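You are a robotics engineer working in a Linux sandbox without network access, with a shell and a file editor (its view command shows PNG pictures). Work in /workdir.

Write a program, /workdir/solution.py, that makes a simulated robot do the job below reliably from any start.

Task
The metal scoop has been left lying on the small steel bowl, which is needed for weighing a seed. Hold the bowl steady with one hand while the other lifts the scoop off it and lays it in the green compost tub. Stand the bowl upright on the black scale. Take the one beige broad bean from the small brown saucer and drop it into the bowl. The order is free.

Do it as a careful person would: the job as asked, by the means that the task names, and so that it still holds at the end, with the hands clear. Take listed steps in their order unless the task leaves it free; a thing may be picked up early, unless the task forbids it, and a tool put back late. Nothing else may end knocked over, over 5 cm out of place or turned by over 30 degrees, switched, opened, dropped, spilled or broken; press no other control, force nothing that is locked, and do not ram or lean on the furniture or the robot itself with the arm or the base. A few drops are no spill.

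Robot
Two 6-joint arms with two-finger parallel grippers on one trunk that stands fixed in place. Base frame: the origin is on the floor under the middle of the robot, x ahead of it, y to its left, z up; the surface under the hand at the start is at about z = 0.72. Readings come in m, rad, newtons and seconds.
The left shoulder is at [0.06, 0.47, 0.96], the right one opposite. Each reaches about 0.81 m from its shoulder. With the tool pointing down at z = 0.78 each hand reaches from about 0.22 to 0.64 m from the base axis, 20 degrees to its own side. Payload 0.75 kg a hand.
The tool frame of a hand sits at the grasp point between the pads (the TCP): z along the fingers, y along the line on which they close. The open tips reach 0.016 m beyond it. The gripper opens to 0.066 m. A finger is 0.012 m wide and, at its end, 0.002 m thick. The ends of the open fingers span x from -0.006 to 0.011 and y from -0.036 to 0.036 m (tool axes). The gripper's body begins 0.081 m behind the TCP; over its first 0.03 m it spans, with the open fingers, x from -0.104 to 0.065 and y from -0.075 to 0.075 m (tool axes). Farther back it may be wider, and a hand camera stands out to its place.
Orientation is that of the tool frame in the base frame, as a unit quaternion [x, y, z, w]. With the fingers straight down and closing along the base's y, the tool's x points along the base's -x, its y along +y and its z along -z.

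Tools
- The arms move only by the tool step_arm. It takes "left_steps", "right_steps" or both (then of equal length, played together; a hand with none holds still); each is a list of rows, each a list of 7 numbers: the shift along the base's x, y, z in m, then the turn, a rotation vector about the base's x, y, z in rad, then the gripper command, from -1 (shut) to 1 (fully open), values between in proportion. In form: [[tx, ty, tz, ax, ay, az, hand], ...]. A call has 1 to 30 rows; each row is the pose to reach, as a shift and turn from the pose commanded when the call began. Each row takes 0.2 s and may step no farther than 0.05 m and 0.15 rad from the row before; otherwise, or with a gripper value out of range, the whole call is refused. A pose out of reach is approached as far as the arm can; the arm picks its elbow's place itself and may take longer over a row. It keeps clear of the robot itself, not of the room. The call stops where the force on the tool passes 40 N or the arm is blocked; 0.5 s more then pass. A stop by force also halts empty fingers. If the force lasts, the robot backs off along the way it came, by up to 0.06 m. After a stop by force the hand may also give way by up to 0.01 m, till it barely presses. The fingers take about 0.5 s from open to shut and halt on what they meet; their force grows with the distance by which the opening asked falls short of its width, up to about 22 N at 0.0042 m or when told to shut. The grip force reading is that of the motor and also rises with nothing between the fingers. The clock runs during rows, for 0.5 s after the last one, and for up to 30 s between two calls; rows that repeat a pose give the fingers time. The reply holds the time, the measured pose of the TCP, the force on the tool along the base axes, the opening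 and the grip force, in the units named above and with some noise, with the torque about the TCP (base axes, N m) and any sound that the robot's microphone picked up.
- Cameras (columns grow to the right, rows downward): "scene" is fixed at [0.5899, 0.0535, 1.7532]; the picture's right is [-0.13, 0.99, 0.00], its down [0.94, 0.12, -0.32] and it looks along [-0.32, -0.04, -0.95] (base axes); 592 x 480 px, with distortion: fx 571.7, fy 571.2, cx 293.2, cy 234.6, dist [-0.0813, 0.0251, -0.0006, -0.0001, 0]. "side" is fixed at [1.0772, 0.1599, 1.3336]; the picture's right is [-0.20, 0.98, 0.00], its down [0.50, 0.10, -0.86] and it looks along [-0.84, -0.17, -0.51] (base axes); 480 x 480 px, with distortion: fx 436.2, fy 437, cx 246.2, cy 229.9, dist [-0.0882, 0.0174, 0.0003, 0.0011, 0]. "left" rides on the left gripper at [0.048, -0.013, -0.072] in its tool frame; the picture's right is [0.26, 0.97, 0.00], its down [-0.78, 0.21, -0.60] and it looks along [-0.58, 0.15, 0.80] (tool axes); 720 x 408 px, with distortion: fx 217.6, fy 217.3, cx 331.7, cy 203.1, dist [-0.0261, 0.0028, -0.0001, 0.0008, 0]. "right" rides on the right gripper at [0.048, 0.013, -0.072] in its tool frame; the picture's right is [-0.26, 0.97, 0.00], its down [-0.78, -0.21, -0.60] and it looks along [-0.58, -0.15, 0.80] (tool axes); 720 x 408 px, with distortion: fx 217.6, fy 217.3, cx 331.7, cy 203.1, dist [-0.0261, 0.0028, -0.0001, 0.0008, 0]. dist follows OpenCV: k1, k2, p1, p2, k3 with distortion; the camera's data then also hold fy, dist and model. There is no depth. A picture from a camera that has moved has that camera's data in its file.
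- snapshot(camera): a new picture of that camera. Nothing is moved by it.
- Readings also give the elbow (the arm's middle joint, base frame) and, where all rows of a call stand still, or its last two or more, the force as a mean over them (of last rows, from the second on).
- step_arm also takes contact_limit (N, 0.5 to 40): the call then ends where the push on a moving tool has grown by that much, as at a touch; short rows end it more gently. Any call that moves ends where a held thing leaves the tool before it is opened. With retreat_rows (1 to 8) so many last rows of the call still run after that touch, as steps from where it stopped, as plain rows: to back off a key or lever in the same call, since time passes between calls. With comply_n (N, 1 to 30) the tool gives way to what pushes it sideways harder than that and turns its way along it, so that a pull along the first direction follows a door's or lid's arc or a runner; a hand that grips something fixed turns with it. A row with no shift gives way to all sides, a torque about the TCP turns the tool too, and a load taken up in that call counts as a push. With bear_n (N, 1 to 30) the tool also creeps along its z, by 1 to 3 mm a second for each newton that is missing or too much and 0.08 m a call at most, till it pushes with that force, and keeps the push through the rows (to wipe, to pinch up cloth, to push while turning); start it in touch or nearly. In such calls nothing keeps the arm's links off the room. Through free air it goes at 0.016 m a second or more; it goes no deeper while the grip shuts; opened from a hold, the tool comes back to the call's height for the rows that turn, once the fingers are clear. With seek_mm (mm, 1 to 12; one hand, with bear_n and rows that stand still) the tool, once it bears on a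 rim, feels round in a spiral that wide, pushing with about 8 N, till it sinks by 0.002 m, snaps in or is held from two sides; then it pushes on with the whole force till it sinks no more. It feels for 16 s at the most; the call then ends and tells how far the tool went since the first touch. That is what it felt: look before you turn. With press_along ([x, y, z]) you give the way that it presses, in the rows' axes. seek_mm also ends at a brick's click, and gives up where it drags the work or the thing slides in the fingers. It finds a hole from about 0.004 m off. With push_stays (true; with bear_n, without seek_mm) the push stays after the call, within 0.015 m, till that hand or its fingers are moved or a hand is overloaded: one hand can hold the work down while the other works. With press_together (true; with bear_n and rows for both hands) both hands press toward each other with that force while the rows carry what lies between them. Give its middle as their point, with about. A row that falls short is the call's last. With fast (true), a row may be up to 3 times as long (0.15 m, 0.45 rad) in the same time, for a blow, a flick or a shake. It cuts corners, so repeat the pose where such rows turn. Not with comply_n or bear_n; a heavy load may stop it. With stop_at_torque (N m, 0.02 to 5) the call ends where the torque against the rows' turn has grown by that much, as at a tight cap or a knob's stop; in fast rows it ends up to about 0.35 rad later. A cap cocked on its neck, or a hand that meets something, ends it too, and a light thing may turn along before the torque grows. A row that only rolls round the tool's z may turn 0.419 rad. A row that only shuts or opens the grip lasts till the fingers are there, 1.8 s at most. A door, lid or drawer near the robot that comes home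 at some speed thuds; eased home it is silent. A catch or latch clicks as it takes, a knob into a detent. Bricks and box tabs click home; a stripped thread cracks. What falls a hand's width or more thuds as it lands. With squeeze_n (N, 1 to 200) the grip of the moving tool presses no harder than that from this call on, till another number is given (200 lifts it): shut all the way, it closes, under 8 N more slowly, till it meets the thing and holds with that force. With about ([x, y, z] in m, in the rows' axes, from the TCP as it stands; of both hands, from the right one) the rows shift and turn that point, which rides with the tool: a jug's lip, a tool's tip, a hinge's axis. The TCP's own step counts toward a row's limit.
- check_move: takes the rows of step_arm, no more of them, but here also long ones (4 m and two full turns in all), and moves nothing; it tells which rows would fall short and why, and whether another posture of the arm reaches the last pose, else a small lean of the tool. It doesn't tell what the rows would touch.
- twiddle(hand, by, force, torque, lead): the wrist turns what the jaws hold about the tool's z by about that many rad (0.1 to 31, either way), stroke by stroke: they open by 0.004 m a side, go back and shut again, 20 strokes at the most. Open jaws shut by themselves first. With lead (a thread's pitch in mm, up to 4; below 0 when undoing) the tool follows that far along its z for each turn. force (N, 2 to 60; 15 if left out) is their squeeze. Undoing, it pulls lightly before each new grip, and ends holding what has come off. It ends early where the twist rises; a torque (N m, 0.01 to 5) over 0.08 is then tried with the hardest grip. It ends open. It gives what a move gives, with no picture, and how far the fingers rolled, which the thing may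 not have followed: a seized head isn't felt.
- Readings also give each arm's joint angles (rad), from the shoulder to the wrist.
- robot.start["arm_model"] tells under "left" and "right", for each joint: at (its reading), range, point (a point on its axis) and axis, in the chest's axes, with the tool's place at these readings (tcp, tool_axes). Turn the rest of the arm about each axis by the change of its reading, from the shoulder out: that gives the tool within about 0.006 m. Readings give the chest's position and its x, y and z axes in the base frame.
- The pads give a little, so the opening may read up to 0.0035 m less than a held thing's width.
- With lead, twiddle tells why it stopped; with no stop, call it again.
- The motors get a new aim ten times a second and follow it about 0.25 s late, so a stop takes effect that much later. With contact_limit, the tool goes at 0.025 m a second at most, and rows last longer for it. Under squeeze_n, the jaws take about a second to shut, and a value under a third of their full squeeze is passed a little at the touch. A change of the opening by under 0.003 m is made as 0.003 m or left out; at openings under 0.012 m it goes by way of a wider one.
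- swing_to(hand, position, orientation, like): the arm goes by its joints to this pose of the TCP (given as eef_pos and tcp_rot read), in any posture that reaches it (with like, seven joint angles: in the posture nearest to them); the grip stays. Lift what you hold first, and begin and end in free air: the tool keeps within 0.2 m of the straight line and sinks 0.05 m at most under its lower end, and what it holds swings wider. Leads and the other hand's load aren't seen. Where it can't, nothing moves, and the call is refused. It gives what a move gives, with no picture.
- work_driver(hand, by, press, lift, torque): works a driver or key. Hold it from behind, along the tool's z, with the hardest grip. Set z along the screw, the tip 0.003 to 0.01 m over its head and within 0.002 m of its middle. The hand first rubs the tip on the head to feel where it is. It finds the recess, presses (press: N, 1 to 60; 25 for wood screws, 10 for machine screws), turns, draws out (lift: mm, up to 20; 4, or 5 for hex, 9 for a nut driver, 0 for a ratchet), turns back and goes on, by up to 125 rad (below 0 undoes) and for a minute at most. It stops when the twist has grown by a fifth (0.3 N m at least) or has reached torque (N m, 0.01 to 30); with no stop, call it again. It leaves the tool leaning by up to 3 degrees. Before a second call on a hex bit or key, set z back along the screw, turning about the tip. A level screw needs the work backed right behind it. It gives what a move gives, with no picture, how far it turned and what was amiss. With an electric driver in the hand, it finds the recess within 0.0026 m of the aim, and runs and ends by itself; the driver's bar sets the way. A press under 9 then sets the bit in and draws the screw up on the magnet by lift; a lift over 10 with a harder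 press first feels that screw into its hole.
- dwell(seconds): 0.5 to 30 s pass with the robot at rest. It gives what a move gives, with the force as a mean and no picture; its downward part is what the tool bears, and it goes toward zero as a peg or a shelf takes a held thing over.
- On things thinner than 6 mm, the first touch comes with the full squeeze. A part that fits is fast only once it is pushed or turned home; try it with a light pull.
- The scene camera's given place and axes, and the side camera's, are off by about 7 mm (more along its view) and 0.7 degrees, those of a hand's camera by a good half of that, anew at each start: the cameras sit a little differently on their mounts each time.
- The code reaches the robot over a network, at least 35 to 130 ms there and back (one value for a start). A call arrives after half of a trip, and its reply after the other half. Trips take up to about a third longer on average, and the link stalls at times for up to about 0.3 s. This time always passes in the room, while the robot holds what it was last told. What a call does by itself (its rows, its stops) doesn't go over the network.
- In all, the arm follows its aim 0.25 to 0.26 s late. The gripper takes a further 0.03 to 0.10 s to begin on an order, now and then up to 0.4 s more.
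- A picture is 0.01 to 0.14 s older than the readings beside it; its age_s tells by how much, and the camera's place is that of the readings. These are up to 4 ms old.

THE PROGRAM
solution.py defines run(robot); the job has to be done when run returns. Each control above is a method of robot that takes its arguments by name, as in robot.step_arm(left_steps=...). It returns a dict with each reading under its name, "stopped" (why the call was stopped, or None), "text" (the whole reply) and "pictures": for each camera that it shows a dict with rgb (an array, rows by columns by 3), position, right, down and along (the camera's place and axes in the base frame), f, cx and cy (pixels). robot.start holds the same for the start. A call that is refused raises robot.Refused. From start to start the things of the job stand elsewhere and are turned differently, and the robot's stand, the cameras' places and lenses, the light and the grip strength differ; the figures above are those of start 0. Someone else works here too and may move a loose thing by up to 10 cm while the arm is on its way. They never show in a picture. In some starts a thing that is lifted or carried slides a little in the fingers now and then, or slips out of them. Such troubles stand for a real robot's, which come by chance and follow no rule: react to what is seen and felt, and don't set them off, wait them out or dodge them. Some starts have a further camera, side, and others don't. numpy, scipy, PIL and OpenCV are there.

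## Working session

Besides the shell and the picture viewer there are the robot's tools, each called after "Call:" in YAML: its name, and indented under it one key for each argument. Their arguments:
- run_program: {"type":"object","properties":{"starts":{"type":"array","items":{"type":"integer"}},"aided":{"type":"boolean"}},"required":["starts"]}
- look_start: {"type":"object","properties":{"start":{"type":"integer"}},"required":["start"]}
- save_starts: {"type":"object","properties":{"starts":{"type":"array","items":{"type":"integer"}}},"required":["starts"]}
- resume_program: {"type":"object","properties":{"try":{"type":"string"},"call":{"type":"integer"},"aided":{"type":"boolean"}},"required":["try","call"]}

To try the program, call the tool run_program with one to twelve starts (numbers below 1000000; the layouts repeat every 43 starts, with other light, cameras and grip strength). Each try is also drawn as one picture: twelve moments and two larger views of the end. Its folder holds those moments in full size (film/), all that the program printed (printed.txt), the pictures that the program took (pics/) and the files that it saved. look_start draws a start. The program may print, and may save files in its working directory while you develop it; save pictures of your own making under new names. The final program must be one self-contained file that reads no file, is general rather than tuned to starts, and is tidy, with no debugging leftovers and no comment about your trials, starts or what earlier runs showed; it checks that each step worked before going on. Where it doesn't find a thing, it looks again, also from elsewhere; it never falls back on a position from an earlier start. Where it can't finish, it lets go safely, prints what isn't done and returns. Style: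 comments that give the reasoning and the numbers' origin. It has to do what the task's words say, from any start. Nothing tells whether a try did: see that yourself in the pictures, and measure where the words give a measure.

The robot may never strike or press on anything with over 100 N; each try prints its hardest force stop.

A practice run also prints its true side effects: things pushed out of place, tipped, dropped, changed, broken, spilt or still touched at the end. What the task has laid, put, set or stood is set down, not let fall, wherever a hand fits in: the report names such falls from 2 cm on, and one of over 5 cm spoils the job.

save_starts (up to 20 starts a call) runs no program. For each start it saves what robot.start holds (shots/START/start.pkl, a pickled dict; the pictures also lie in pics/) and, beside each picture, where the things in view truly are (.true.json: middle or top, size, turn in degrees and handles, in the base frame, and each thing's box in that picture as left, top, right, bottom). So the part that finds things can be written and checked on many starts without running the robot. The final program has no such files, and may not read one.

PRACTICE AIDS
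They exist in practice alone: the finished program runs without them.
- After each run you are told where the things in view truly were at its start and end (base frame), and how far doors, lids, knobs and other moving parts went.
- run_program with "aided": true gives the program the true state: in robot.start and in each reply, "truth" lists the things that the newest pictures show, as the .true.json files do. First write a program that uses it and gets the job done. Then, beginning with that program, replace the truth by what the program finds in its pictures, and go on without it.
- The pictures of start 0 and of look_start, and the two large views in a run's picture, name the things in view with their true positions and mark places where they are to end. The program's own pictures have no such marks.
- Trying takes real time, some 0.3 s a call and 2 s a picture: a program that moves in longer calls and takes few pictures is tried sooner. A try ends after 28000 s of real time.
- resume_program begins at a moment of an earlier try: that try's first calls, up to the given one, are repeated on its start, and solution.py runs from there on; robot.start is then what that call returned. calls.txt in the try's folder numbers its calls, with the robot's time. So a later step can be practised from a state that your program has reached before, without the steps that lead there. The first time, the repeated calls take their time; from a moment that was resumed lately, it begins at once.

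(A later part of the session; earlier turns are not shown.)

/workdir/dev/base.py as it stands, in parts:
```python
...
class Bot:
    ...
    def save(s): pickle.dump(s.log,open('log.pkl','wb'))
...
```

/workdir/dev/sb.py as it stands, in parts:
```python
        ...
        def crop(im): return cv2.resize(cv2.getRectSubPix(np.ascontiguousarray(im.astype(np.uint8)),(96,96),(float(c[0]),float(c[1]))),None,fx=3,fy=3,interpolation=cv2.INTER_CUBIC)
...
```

View /workdir/runs/025_start41/film.png

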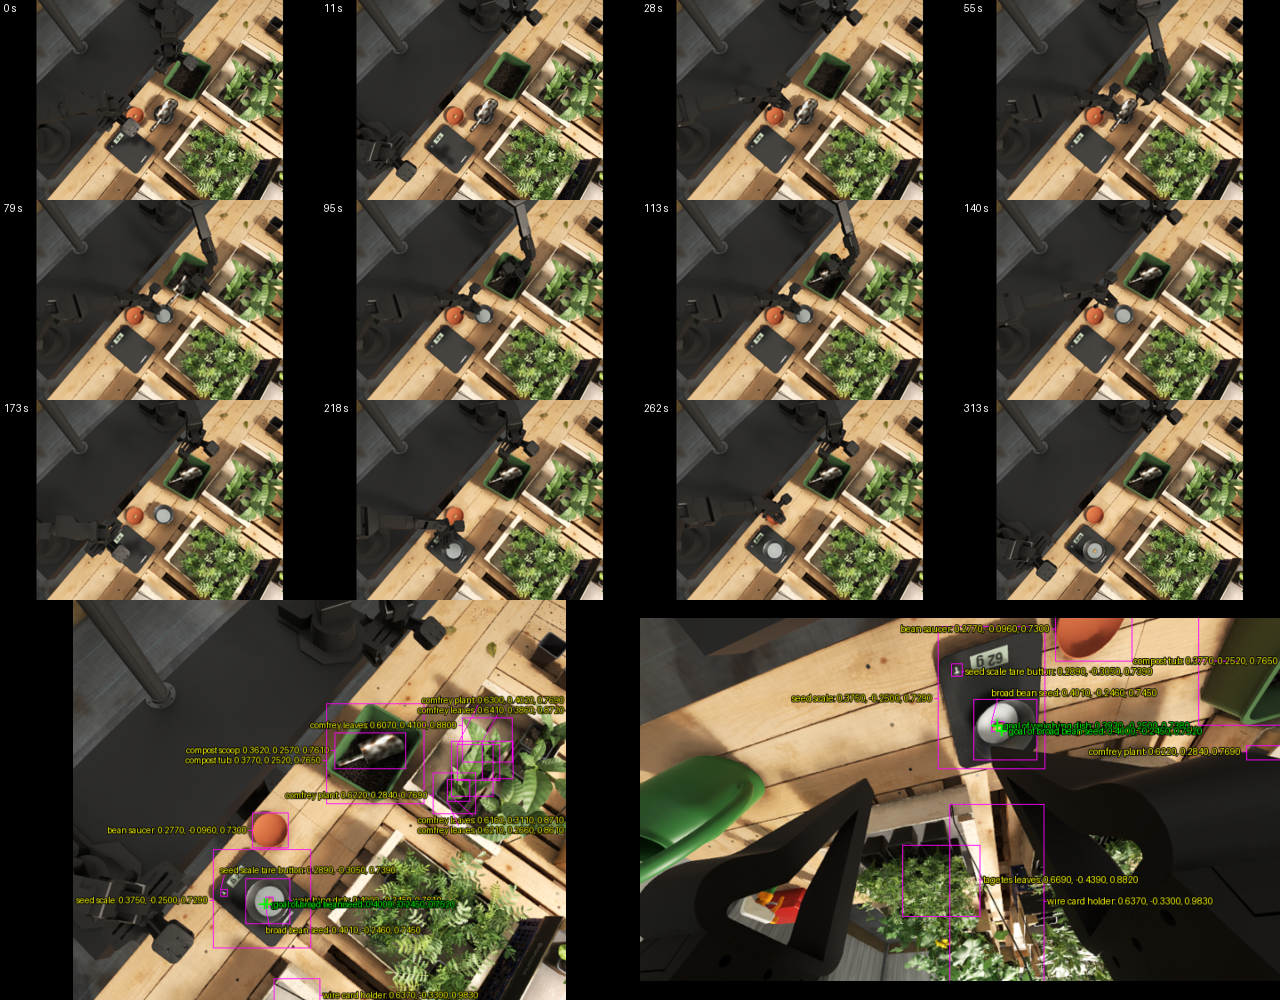

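```bash
cd /workdir && ls runs/025_start41 runs/025_start41/pics | head -150 && cat runs/025_start41/printed.txt && cut -c1-200 runs/025_start41/calls.txt | sed -n 1,125p
```

```text
runs/025_start41:
calls.txt
film
film.png
pics
printed.txt
solution.py

runs/025_start41/pics:
000_left.json
000_left.png
000_right.json
000_right.png
000_scene.json
000_scene.png
000_side.json
000_side.png
003_scene.json
003_scene.png
005_left.json
005_left.png
008_scene.json
008_scene.png
009_side.json
009_side.png
010_scene.json
010_scene.png
012_right.json
012_right.png
015_scene.json
015_scene.png
017_right.json
017_right.png
022_right.json
022_right.png
024_right.json
024_right.png
027_right.json
027_right.png
030_right.json
030_right.png
042_left.json
042_left.png
044_left.json
044_left.png
047_left.json
047_left.png
064_scene.json
064_scene.png
068_scene.json
068_scene.png
103_left.json
103_left.png
105_scene.json
105_scene.png
106_side.json
106_side.png
118_left.json
118_left.png
120_scene.json
120_scene.png
121_side.json
121_side.png
123_right.json
123_right.png
127_left.json
127_left.png
130_right.json
130_right.png
132_right.json
132_right.png
136_right.json
136_right.png
138_right.json
138_right.png
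140_right.json
140_right.png
149_right.json
149_right.png
154_right.json
154_right.png
156_right.json
156_right.png
157_right.json
157_right.png
171_right.json
171_right.png
173_scene.json
173_scene.png
175_right.json
175_right.png
177_right.json
177_right.png
181_right.json
181_right.png
183_right.json
183_right.png
185_right.json
185_right.png
198_right.json
198_right.png
207_right.json
207_right.png
209_right.json
209_right.png
move_scoop: the scoop does not lie in the tub
Done.
1 2.5 s step_arm
2 4.7 s step_arm
3 4.8 s snapshot
4 7.0 s step_arm
5 7.1 s snapshot
6 10.1 s step_arm
7 10.2 s snapshot
8 10.5 s snapshot
9 11.2 s snapshot
10 13.7 s step_arm
11 13.8 s snapshot
12 16.8 s step_arm
13 16.8 s snapshot
14 20.7 s step_arm
15 20.8 s snapshot
16 22.2 s check_move
17 28.2 s step_arm
18 28.3 s snapshot
19 31.6 s step_arm
20 31.7 s snapshot
21 35.1 s step_arm
22 35.2 s snapshot
23 38.0 s step_arm
24 39.4 s step_arm
25 39.4 s snapshot
26 41.7 s step_arm
27 42.7 s step_arm
28 43.6 s step_arm
29 44.6 s step_arm
30 45.6 s step_arm
31 46.5 s step_arm
32 48.7 s step_arm
33 54.7 s step_arm
34 54.8 s snapshot
35 57.5 s step_arm
36 57.6 s snapshot
37 60.5 s step_arm
38 60.6 s snapshot
39 62.7 s step_arm
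40 63.6 s step_arm
41 64.6 s step_arm
42 65.6 s step_arm
43 66.5 s step_arm
44 67.5 s step_arm
45 68.5 s step_arm
46 69.4 s step_arm
47 70.2 s step_arm
48 72.2 s step_arm
49 74.5 s step_arm
50 76.5 s step_arm
51 78.7 s step_arm
52 78.7 s snapshot
53 79.2 s check_move
54 81.1 s step_arm
55 83.7 s step_arm
56 83.8 s snapshot
57 85.8 s step_arm
58 88.6 s step_arm
59 89.6 s step_arm
60 90.5 s step_arm
61 91.5 s step_arm
62 92.5 s step_arm
63 93.4 s step_arm
64 94.4 s step_arm
65 95.4 s step_arm
66 96.3 s step_arm
67 97.3 s step_arm
68 98.3 s step_arm
69 99.2 s step_arm
70 100.2 s step_arm
71 101.2 s step_arm
72 102.1 s step_arm
73 103.1 s step_arm
74 104.1 s step_arm
75 105.0 s step_arm
76 106.0 s step_arm
77 107.0 s step_arm
78 108.1 s step_arm
79 109.0 s step_arm
80 111.0 s step_arm
81 113.0 s step_arm
82 114.7 s step_arm
83 121.3 s step_arm
84 122.5 s step_arm
85 122.6 s snapshot
86 125.8 s step_arm
87 125.8 s snapshot
88 126.2 s snapshot
89 130.3 s step_arm
90 132.1 s step_arm
91 132.9 s step_arm
92 135.8 s step_arm
93 137.8 s step_arm
94 139.9 s step_arm
95 145.9 s step_arm
96 147.7 s step_arm
97 147.7 s snapshot
98 151.1 s step_arm
99 151.1 s snapshot
100 151.5 s snapshot
101 158.3 s step_arm
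102 158.3 s snapshot
103 163.1 s step_arm
104 165.1 s step_arm
105 165.2 s snapshot
106 172.9 s step_arm
107 172.9 s snapshot
108 177.7 s step_arm
109 177.8 s snapshot
110 178.8 s check_move
111 184.8 s step_arm
112 184.9 s snapshot
113 188.0 s step_arm
114 188.1 s snapshot
115 191.2 s step_arm
116 191.2 s snapshot
117 193.5 s step_arm
118 194.5 s step_arm
119 195.4 s step_arm
120 196.4 s step_arm
121 197.4 s step_arm
122 199.3 s step_arm
123 201.7 s step_arm
124 201.8 s snapshot
125 203.3 s step_arm
```

```bash
cd /workdir && python - <<'E'
from PIL import Image
d='runs/025_start41/pics/'
ims=[Image.open(d+n).convert('RGB') for n in ['103_left.png','118_left.png','105_scene.png','120_scene.png']]
W=Image.new('RGB',(1440,408+480))
W.paste(ims[0],(0,0));W.paste(ims[1],(720,0));W.paste(ims[2],(0,408));W.paste(ims[3],(720,408))
W.save('/tmp/v41.png')
E
grep -n "def " solution.py
```

```text
32:def unit(v):
37:def turn(rotvec):
41:def rotvec(matrix):
45:def about_z(angle):
49:def heading(azimuth):
54:def azimuth_of(v):
58:def wrap(angle, period=360.0):
65:    def __init__(self, p, R):
69:    def yaw(self):
72:    def of(self, points):
76:    def __matmul__(self, inner):
79:    def inverse(self):
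82:    def moved(self, shift):
85:    def back(self, distance):
90:def tool_frame(fingers, camera_side):
97:def leaning(azimuth, lean, camera_azimuth):
103:def astride(outward, slope, lean):
136:    def __init__(self, robot, side):
155:    def sense(self, reply):
156:        def reading(name):
166:    def forward(self, q):
178:    def inverse(self, pose, seed, margin=0.06):
191:    def line(self, pose, speed=0.15, q=None):
209:    def lag_terms(self, q):
215:    def command_for(self, q):
218:    def play(self, path, learn=True):
243:    def rows(self, poses):
249:    def send(self, poses, **options):
261:    def clear_at(self, poses):
265:    def go(self, pose, speed=0.15, learn=True):
272:    def feel(self, pose, way, distance, step, give):
293:    def lower(self, pose, distance):
297:    def rest_a_while(self):
301:    def grip(self, opening, squeeze=200):
318:    def __init__(self, name, colour, top, period, sure, parts, floor=None, hollow=False):
326:def oval(a, b, z, count=48):
332:def rounded(length, width, corner, z):
338:def box(xs, ys, zs):
342:def padded(points, margin):
347:def trough(stations):
355:def rod(stations):
415:def finger(points, gap, side):
426:def ramp(value, low, high):
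430:def search(score, start, spread, rounds, count):
442:def silhouette(points, eye):
454:def behind(normals, rays):
458:def merit(fit, sight, doubt):
473:    def __init__(self, p, R, tip, score, fit, sight):
482:    def __init__(self, picture):
497:    def colours(self):
525:    def pixels(self, points):
532:    def sample(self, image, points):
536:    def hide(self, parts):
549:    def layers(self, colours, blur):
557:    def as_seen(self, points, tip):
561:    def probes(self, shape, place, offset):
583:    def agreement(self, layers, points, channels):
595:    def refine(self, shape, place, offsets, anchor=None):
605:        def poses(tries):
610:        def score(tries):
632:    def candidates(self, shape, near, reach, count=3):
668:    def best(self, shape, starts, anchor=None):
675:    def find(self, shape, guess, reach):
682:    def track(self, shape, last):
691:    def fit_slanted(self, shape, start, doubt, offsets):
696:        def places(tries):
699:        def agreement(tries):
703:        def score(tries):
717:    def settle(self, tip, height_doubt):
740:    def __init__(self, robot, side):
749:    def calibrate(self, picture):
766:        def score(shifts):
780:    def fingers(self):
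784:    def carried(self):
789:    def bulk(self):
795:    def look(self, past_load=True):
806:    def look_over(self, point):
813:    def hover(self, point):
819:    def enter(self, pose):
824:    def take(self, shape, hold, squeeze=200):
831:    def check_grip(self):
835:    def check_hold(self):
844:    def release(self, opening):
850:    def let_go(self):
864:    def as_read(self, pose):
868:    def true_pose(self):
872:    def overreach(self, pose):
876:    def first_fit(self, postures, pose_for):
888:    def nearest(self, pose):
897:    def carry(self, pose):
909:    def withdraw(self):
915:    def park(self):
932:def pinch(rim, outward, slope, lean, depth):
938:def apart(a, b):
943:def near_side(stack):
949:def berth(tub, points):
968:    def __init__(self, robot):
978:    def overview(self, camera):
985:    def hints(self, hand, shape, height):
1000:    def spot(self, hand, shape, view, hint, reach=0.18):
1012:    def locate(self, hand, shape, height=BENCH, outlook=None):
1022:    def follow(self, hand, shape, slack):
1032:    def close_in(self, hand, grasp, see, stages, within):
1039:        def stage(distance, slack):
1057:    def hold_bowl(self, shape):
1061:        def grasp(lean):
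1078:    def wall_grasp(self, slope):
1085:    def draw_bowl(self, shift):
1093:    def take_scoop(self):
1100:        def short(slope):
1123:    def lift_scoop(self):
1131:    def seek_scoop(self, view, shape, near, reach):
1147:    def locate_scoop(self):
1166:    def pick_up_scoop(self, shape):
1170:        def see(slack):
1178:        def grasp(posture):
1193:    def find_tub(self):
1202:    def tub_from(self, camera):
1209:    def tub_now(self):
1223:    def lay_scoop(self):
1227:        def placed(tub, azimuth):
1232:        def aim(tub):
1262:    def in_tub(self, scoop):
1268:    def scoop_seen_in_tub(self):
1276:    def scoop_back_on_bowl(self):
1282:    def move_scoop(self):
1312:    def stand_bowl(self):
1319:        def over(scale, height):
1326:        def outlook(scale):
1342:    def bowl_on_scale(self):
1351:    def move_bowl(self):
1369:    def bean_in(self, shape, floor, slack):
1380:    def bean_at(self, guess, slack):
1391:    def locate_stray_bean(self):
1407:    def take_bean(self, still_there):
1411:        def see(slack):
1415:        def grasp(posture):
1436:    def draw_saucer(self):
1441:        def hook(saucer, radius):
1454:    def fetch_bean(self):
1471:    def drop_bean(self):
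1475:        def over(bowl):
1488:    def bean_in_bowl(self):
1492:    def move_bean(self):
1507:    def survey(self):
1514:    def recover(self):
1525:    def attempt(self, step):
1537:    def let_go(self):
1542:    def do(self):
1556:def run(robot):
```

View /tmp/v41.png

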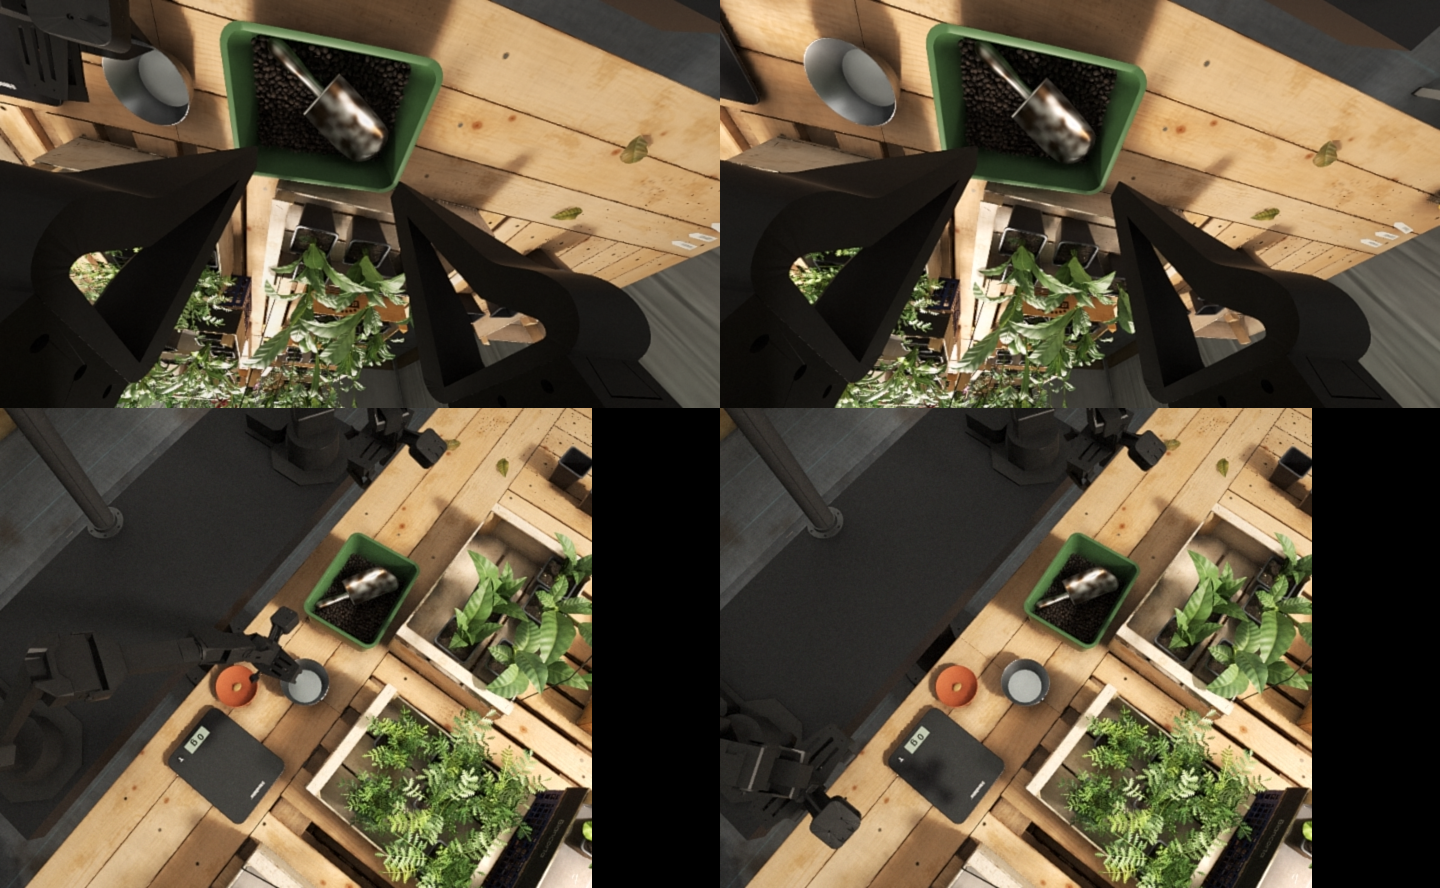

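```bash
cd /workdir && sed -n 1120,1312p solution.py && sed -n 1500,1557p solution.py
```

```text
        # In the tub the hand may lean by 29 degrees, or its camera would meet the rim.
        self.attitude = astride(heading(-90), 5, 29)

    def lift_scoop(self):
        """Up off the bowl, then out from under the right gripper, which hangs 9 cm over the scoop."""
        hand = self.left
        for shift, speed in (([0.0, 0.005, 0.04], 0.05), ([0.01, 0.05, 0.075], 0.1), ([0.0, 0.14, 0.09], 0.12)):
            if hand.pose.p[1] < hand.taken.p[1] + shift[1] + 0.015:     # not back to a point already passed
                hand.go(hand.taken.moved(shift), speed)
        hand.check_grip()

    def seek_scoop(self, view, shape, near, reach):
        """The place of a scoop that may lie at any slant within `reach` of a point, or None."""
        starts = []
        for plan in view.candidates(shape, np.array([*near[:2], BENCH + 0.05]), reach, 6):
            # Height, pitch and roll: on its back or side, leaning on the bowl or the tub, or across either.
            for height, pitch, roll in ((0.025, -6, 0), (0.037, 0, 90), (0.037, 0, -90), (0.07, -25, 0),
                                        (0.07, 25, 0), (0.09, 15, 90), (0.09, 15, -90), (0.09, 0, 0)):
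                ray = plan.p - view.eye
                starts.append(Place(view.eye + ray * (BENCH + height - view.eye[2]) / ray[2],
                                    plan.R @ turn([0, np.radians(pitch), 0]) @ turn([np.radians(roll), 0, 0])))
        # All starts are fitted roughly, and the best eight of them finely.
        for offsets, keep in (((6.0, 3.0), 8), ((3.0, 1.5), 1)):
            fits = [view.fit_slanted(shape, start, LOOSE, offsets) for start in starts]
            starts = sorted(fits, key=lambda fit: -fit.score)[:keep]
        return starts[0] if starts[0].quality > shape.sure and starts[0].sight > 0.6 else None

    def locate_scoop(self):
        """Find a scoop that has got away. Returns the shape by which it showed.

        The bare bowl would pass for the scoop's body, so it is left out till nothing else remains.
        """
        hand, tub, bowl = self.left, self.places[TUB.name].p, self.places[STACK.name].p
        cover = padded(bowl + BOWL.corners, 0.015)
        for near in (self.places[SCOOP.name].p, (bowl + tub) / 2, tub + [0, 0.1, 0], bowl - [0, 0.05, 0], bowl):
            # From a little farther out, since the fingers hide what lies 6 cm beyond the point.
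            view = hand.look_over(near + [0.035, 0, 0])
            if near is not bowl:
                view.hide([view.as_seen(cover, view.tip)])
            fits = [(found.quality - shape.sure, found, shape) for shape in (SCOOP, LIGHT_SCOOP)
                    if (found := self.seek_scoop(view, shape, near, 0.18))]
            if fits:
                _, self.places[SCOOP.name], shape = max(fits, key=lambda fit: fit[0])
                return shape
        raise Trouble("the scoop is not to be seen")

    def pick_up_scoop(self, shape):
        """Take a scoop that has got away by its neck, where it balances whichever way up it lies."""
        hand = self.left

        def see(slack):
            view, last = hand.look(), self.places[SCOOP.name]
            found = max((view.fit_slanted(shape, last, LOOSE / 2, offsets) for offsets in LADDERS),
                        key=lambda fit: fit.score)
            if found.quality < 0.7 * shape.sure or apart(found, last) > slack:
                raise Trouble("the scoop is not where it was")
            self.places[SCOOP.name] = found

        def grasp(posture):
            scoop, (side, lean) = self.places[SCOOP.name], posture
            return Place(scoop.of([-0.055, 0, 0.006]), leaning(0, lean, scoop.yaw + side))

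        # With its camera toward 140 degrees the left wrist is in the middle of its roll.
        sides = sorted((0, 180), key=lambda side: abs(wrap(self.places[SCOOP.name].yaw + side - 140)))
        posture = hand.first_fit([(side, lean) for lean in (0, 15, -20, 30) for side in sides], grasp)
        hand.opening = 0.042    # a centimetre of room on either side of the handle
        hand.enter(self.close_in(hand, lambda: grasp(posture), see, (0.14, 0.08, 0.05), 0.005))
        hand.take(SCOOP, hand.true_pose().inverse() @ self.places[SCOOP.name])
        # It goes into the tub with its length level.
        length = leaning(0, 0, 0) @ hand.hold.R[:, 0]
        self.attitude = turn([0, np.arctan(length[2] / length[0]), 0]) @ leaning(0, 0, 0)
        hand.go(hand.pose.moved(UP * 0.03), 0.05)

    def find_tub(self):
        """Find the tub with the left hand, and note where the fixed cameras see it then."""
        view = self.locate(self.left, TUB)
        self.left.park()
        self.tub_marks = {}
        for camera in self.fixed:
            self.tub_marks[camera] = self.tub_from(camera)
        return view

    def tub_from(self, camera):
        """The tub as a fixed camera sees it, or None if less than a third of it shows."""
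        view = self.overview(camera)
        view.height_doubt = 0.002
        found = view.track(TUB, self.places[TUB.name])
        return found if found.quality > 0.9 * TUB.sure and found.sight > 0.33 else None

    def tub_now(self):
        """The tub's place. The held scoop fills the hand's picture, so a fixed camera tells whether it was moved."""
        tub = self.places[TUB.name]
        for camera in self.fixed:
            now, then = self.tub_from(camera), self.tub_marks.get(camera)
            if now:
                # Fixed and hand cameras differ by 3.5 cm at most, and a fit wavers by 8 mm and 4 degrees.
                then = then if then and apart(then, tub) < 0.035 else tub
                swing = wrap(now.yaw - then.yaw, 180)
                if apart(now, then) > 0.008 or abs(swing) > 4:
                    return Place(tub.p + (now.p - then.p) * [1, 1, 0], about_z(swing) @ tub.R)
                break
        return tub

    def lay_scoop(self):
        """Carry the scoop over the tub, see that the tub is still there, and lower it onto the compost."""
        hand = self.left

        def placed(tub, azimuth):
            R = about_z(azimuth) @ self.attitude
            p, room = berth(tub, hand.hold.of(SCOOP.corners) @ R.T)
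            return Place(p, R), room

        def aim(tub):
            """The hand's pose with the scoop's lowest point at the tub's base.

            The scoop is as long as the tub's floor, so it goes in on a diagonal. With the camera
            toward 65 degrees the hand leans neither over the crates nor into its own arm; that
            gives way, by 10 degrees a millimetre, where the scoop has less than 8 mm of room.
            """
            azimuths = [tub.yaw + end + way * angle for end in (0, 180) for way in (1, -1) for angle in (30, 40)]
            azimuths.sort(key=lambda a: abs(wrap(a - 65)) - 10000 * min(placed(tub, a)[1], 0.008))
            azimuth = hand.first_fit(azimuths, lambda a: placed(tub, a)[0].moved(UP * COMPOST))
            return hand.as_read(placed(tub, azimuth)[0])

        tub = self.tub_now()
        for _ in range(3):
            pose = aim(tub)
            hand.carry(pose.moved(UP * (TUB_HEIGHT + 0.03)))
            aimed, tub = tub, self.tub_now()
            if apart(aimed, tub) < 0.015 and abs(wrap(aimed.yaw - tub.yaw, 180)) < 6:
                break
        else:
            raise Trouble("the tub does not stay where it is")
        hand.go(pose.moved(UP * (TUB_HEIGHT + 0.012)), 0.05)
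        pose = pose.moved(UP * (COMPOST + 0.012))
        hand.go(pose, 0.06, learn=False)
        # The scoop may give in the fingers unfelt, but 5 cm down it lies on the compost in any case.
        hand.lower(pose, 0.05)
        self.places[TUB.name], self.tub_marks = tub, {}
        self.places[SCOOP.name] = hand.true_pose() @ hand.hold
        hand.release(hand.gap + 0.021)

    def in_tub(self, scoop):
        """Whether all of a scoop lies within the tub's rim, and its middle 15 mm below it."""
        inside = self.places[TUB.name].inverse() @ scoop
        plan = np.abs(inside.of(SCOOP.corners))[:, :2]
        return COMPOST - 0.005 < inside.p[2] < TUB_HEIGHT - 0.015 and (plan < TUB.corners.max(0)[:2] + 0.005).all()

    def scoop_seen_in_tub(self):
        """Look into the tub from above. Its own outline tells how that picture is tipped."""
        view = self.find_tub()
        tub = self.places[TUB.name]
        view.settle(tub.tip, 0.006)
        scoop = self.seek_scoop(view, LIGHT_SCOOP, tub.p, 0.08)
        return scoop and self.in_tub(scoop)

    def scoop_back_on_bowl(self):
        """Whether the scoop lies across the bowl as before, within 35 degrees of the bench's length."""
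        last = self.places[STACK.name]
        stack = self.spot(self.right, STACK, self.right.look_over(last.p), last, 0.12)
        return stack and abs(wrap(stack.yaw - 90, 180)) < 35

    def move_scoop(self):
        """The first step. The right hand keeps the bowl from before the scoop is touched."""
        left, right = self.left, self.right
        if SCOOP.name not in self.places:
            if not right.load:
                self.locate(right, STACK)
                self.hold_bowl(STACK)
            self.take_scoop()
        elif not left.load:
            # It has slipped or lies badly: free the way, then see where it is.
            right.let_go()
            if self.scoop_seen_in_tub():
                return
            if self.scoop_back_on_bowl():
                self.hold_bowl(STACK)
                self.take_scoop()
            else:
                right.park()
                shape = self.locate_scoop()
                if self.in_tub(self.places[SCOOP.name]):
                    return
                self.pick_up_scoop(shape)
        if right.load:
            self.lift_scoop()
        self.lay_scoop()
        if not self.scoop_seen_in_tub():
            raise Trouble("the scoop does not lie in the tub")

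    # ------------------------------------------------------------ the bowl

    def stand_bowl(self):
        self.drop_bean()
        self.move_bowl()
        if not self.bean_in_bowl():
            raise Trouble("the bean does not lie in the bowl")

    # ------------------------------------------------------------ the whole

    def survey(self):
        """Find the tub and the scale while the hands are empty and their cameras see well."""
        self.left.park()
        self.right.park()
        self.find_tub()
        self.locate(self.right, SCALE)

    def recover(self):
        """After a mishap: note where a load was lost, and take empty hands out of the way."""
        for hand in (self.left, self.right):
            hand.rest_a_while()
            if hand.load and hand.gap < EMPTY:
                self.places[hand.load.name] = Place((hand.true_pose() @ hand.hold).p, np.eye(3))
                hand.load = None
            if not hand.load:
                hand.grip(max(hand.opening, 0.019))     # enough to free a rim, and not so wide as to push things
                hand.withdraw()

    def attempt(self, step):
        """Try a step up to four times. Returns whether it worked."""
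        for count in range(4):
            try:
                if count:
                    self.recover()
                step()
                return True
            except (Trouble, self.robot.Refused) as trouble:
                print(f"{step.__name__}: {trouble}")
        return False

    def let_go(self):
        """Leave both hands empty and clear of the things."""
        for hand in (self.left, self.right):
            self.attempt(hand.let_go)

    def do(self):
        """Work through the steps. One is tried if the one before has got far enough to clear its way."""
        self.attempt(self.survey)
        undone = []
        for step, needed, text in ((self.move_scoop, SCALE, "scoop laid in the tub"),
                                   (self.move_bowl, SCOOP, "bowl stood on the scale"),
                                   (self.move_bean, BOWL, "bean dropped into the bowl")):
            if needed.name not in self.places or not self.attempt(step):
                undone.append(text)
                self.let_go()
        self.let_go()
        print("Not done: " + "; ".join(undone) if undone else "Done.")


def run(robot):
    Job(robot).do()
```

```bash
cd /workdir && python - <<'E'
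from PIL import Image, ImageDraw
import glob
ds=sorted(glob.glob('runs/024_start*'))+sorted(glob.glob('runs/025_start*'))
W=Image.new('RGB',(4*480,3*390))
for i,d in enumerate(ds):
    f=sorted(glob.glob(d+'/film/*'))
    if i==0: print(f)
    im=Image.open(d+'/film.png').convert('RGB').crop((0,600,640,1000))
    sc=[x for x in f if 'scene' in x] or f
    im=Image.open(sc[-1]).convert('RGB').resize((480,390))
    ImageDraw.Draw(im).text((4,4),d[5:],fill=(255,255,0))
    W.paste(im,((i%4)*480,(i//4)*390))
    print(d, open(d+'/printed.txt').read().split('\n'))
W.save('/tmp/ends.png')
E
```

```text
['runs/024_start32/film/00_0s.png', 'runs/024_start32/film/01_10s.png', 'runs/024_start32/film/02_17s.png', 'runs/024_start32/film/03_36s.png', 'runs/024_start32/film/04_54s.png', 'runs/024_start32/film/05_80s.png', 'runs/024_start32/film/06_95s.png', 'runs/024_start32/film/07_118s.png', 'runs/024_start32/film/08_140s.png', 'runs/024_start32/film/09_171s.png', 'runs/024_start32/film/10_207s.png', 'runs/024_start32/film/11_250s.png']
runs/024_start32 ['Done.', '']
runs/024_start33 ['Done.', '']
runs/024_start34 ['Done.', '']
runs/024_start35 ['Done.', '']
runs/024_start36 ['Done.', '']
runs/024_start37 ['Done.', '']
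runs/025_start38 ['Done.', '']
runs/025_start39 ['Done.', '']
runs/025_start40 ['Done.', '']
runs/025_start41 ['move_scoop: the scoop does not lie in the tub', 'Done.', '']
runs/025_start42 ['Done.', '']
```

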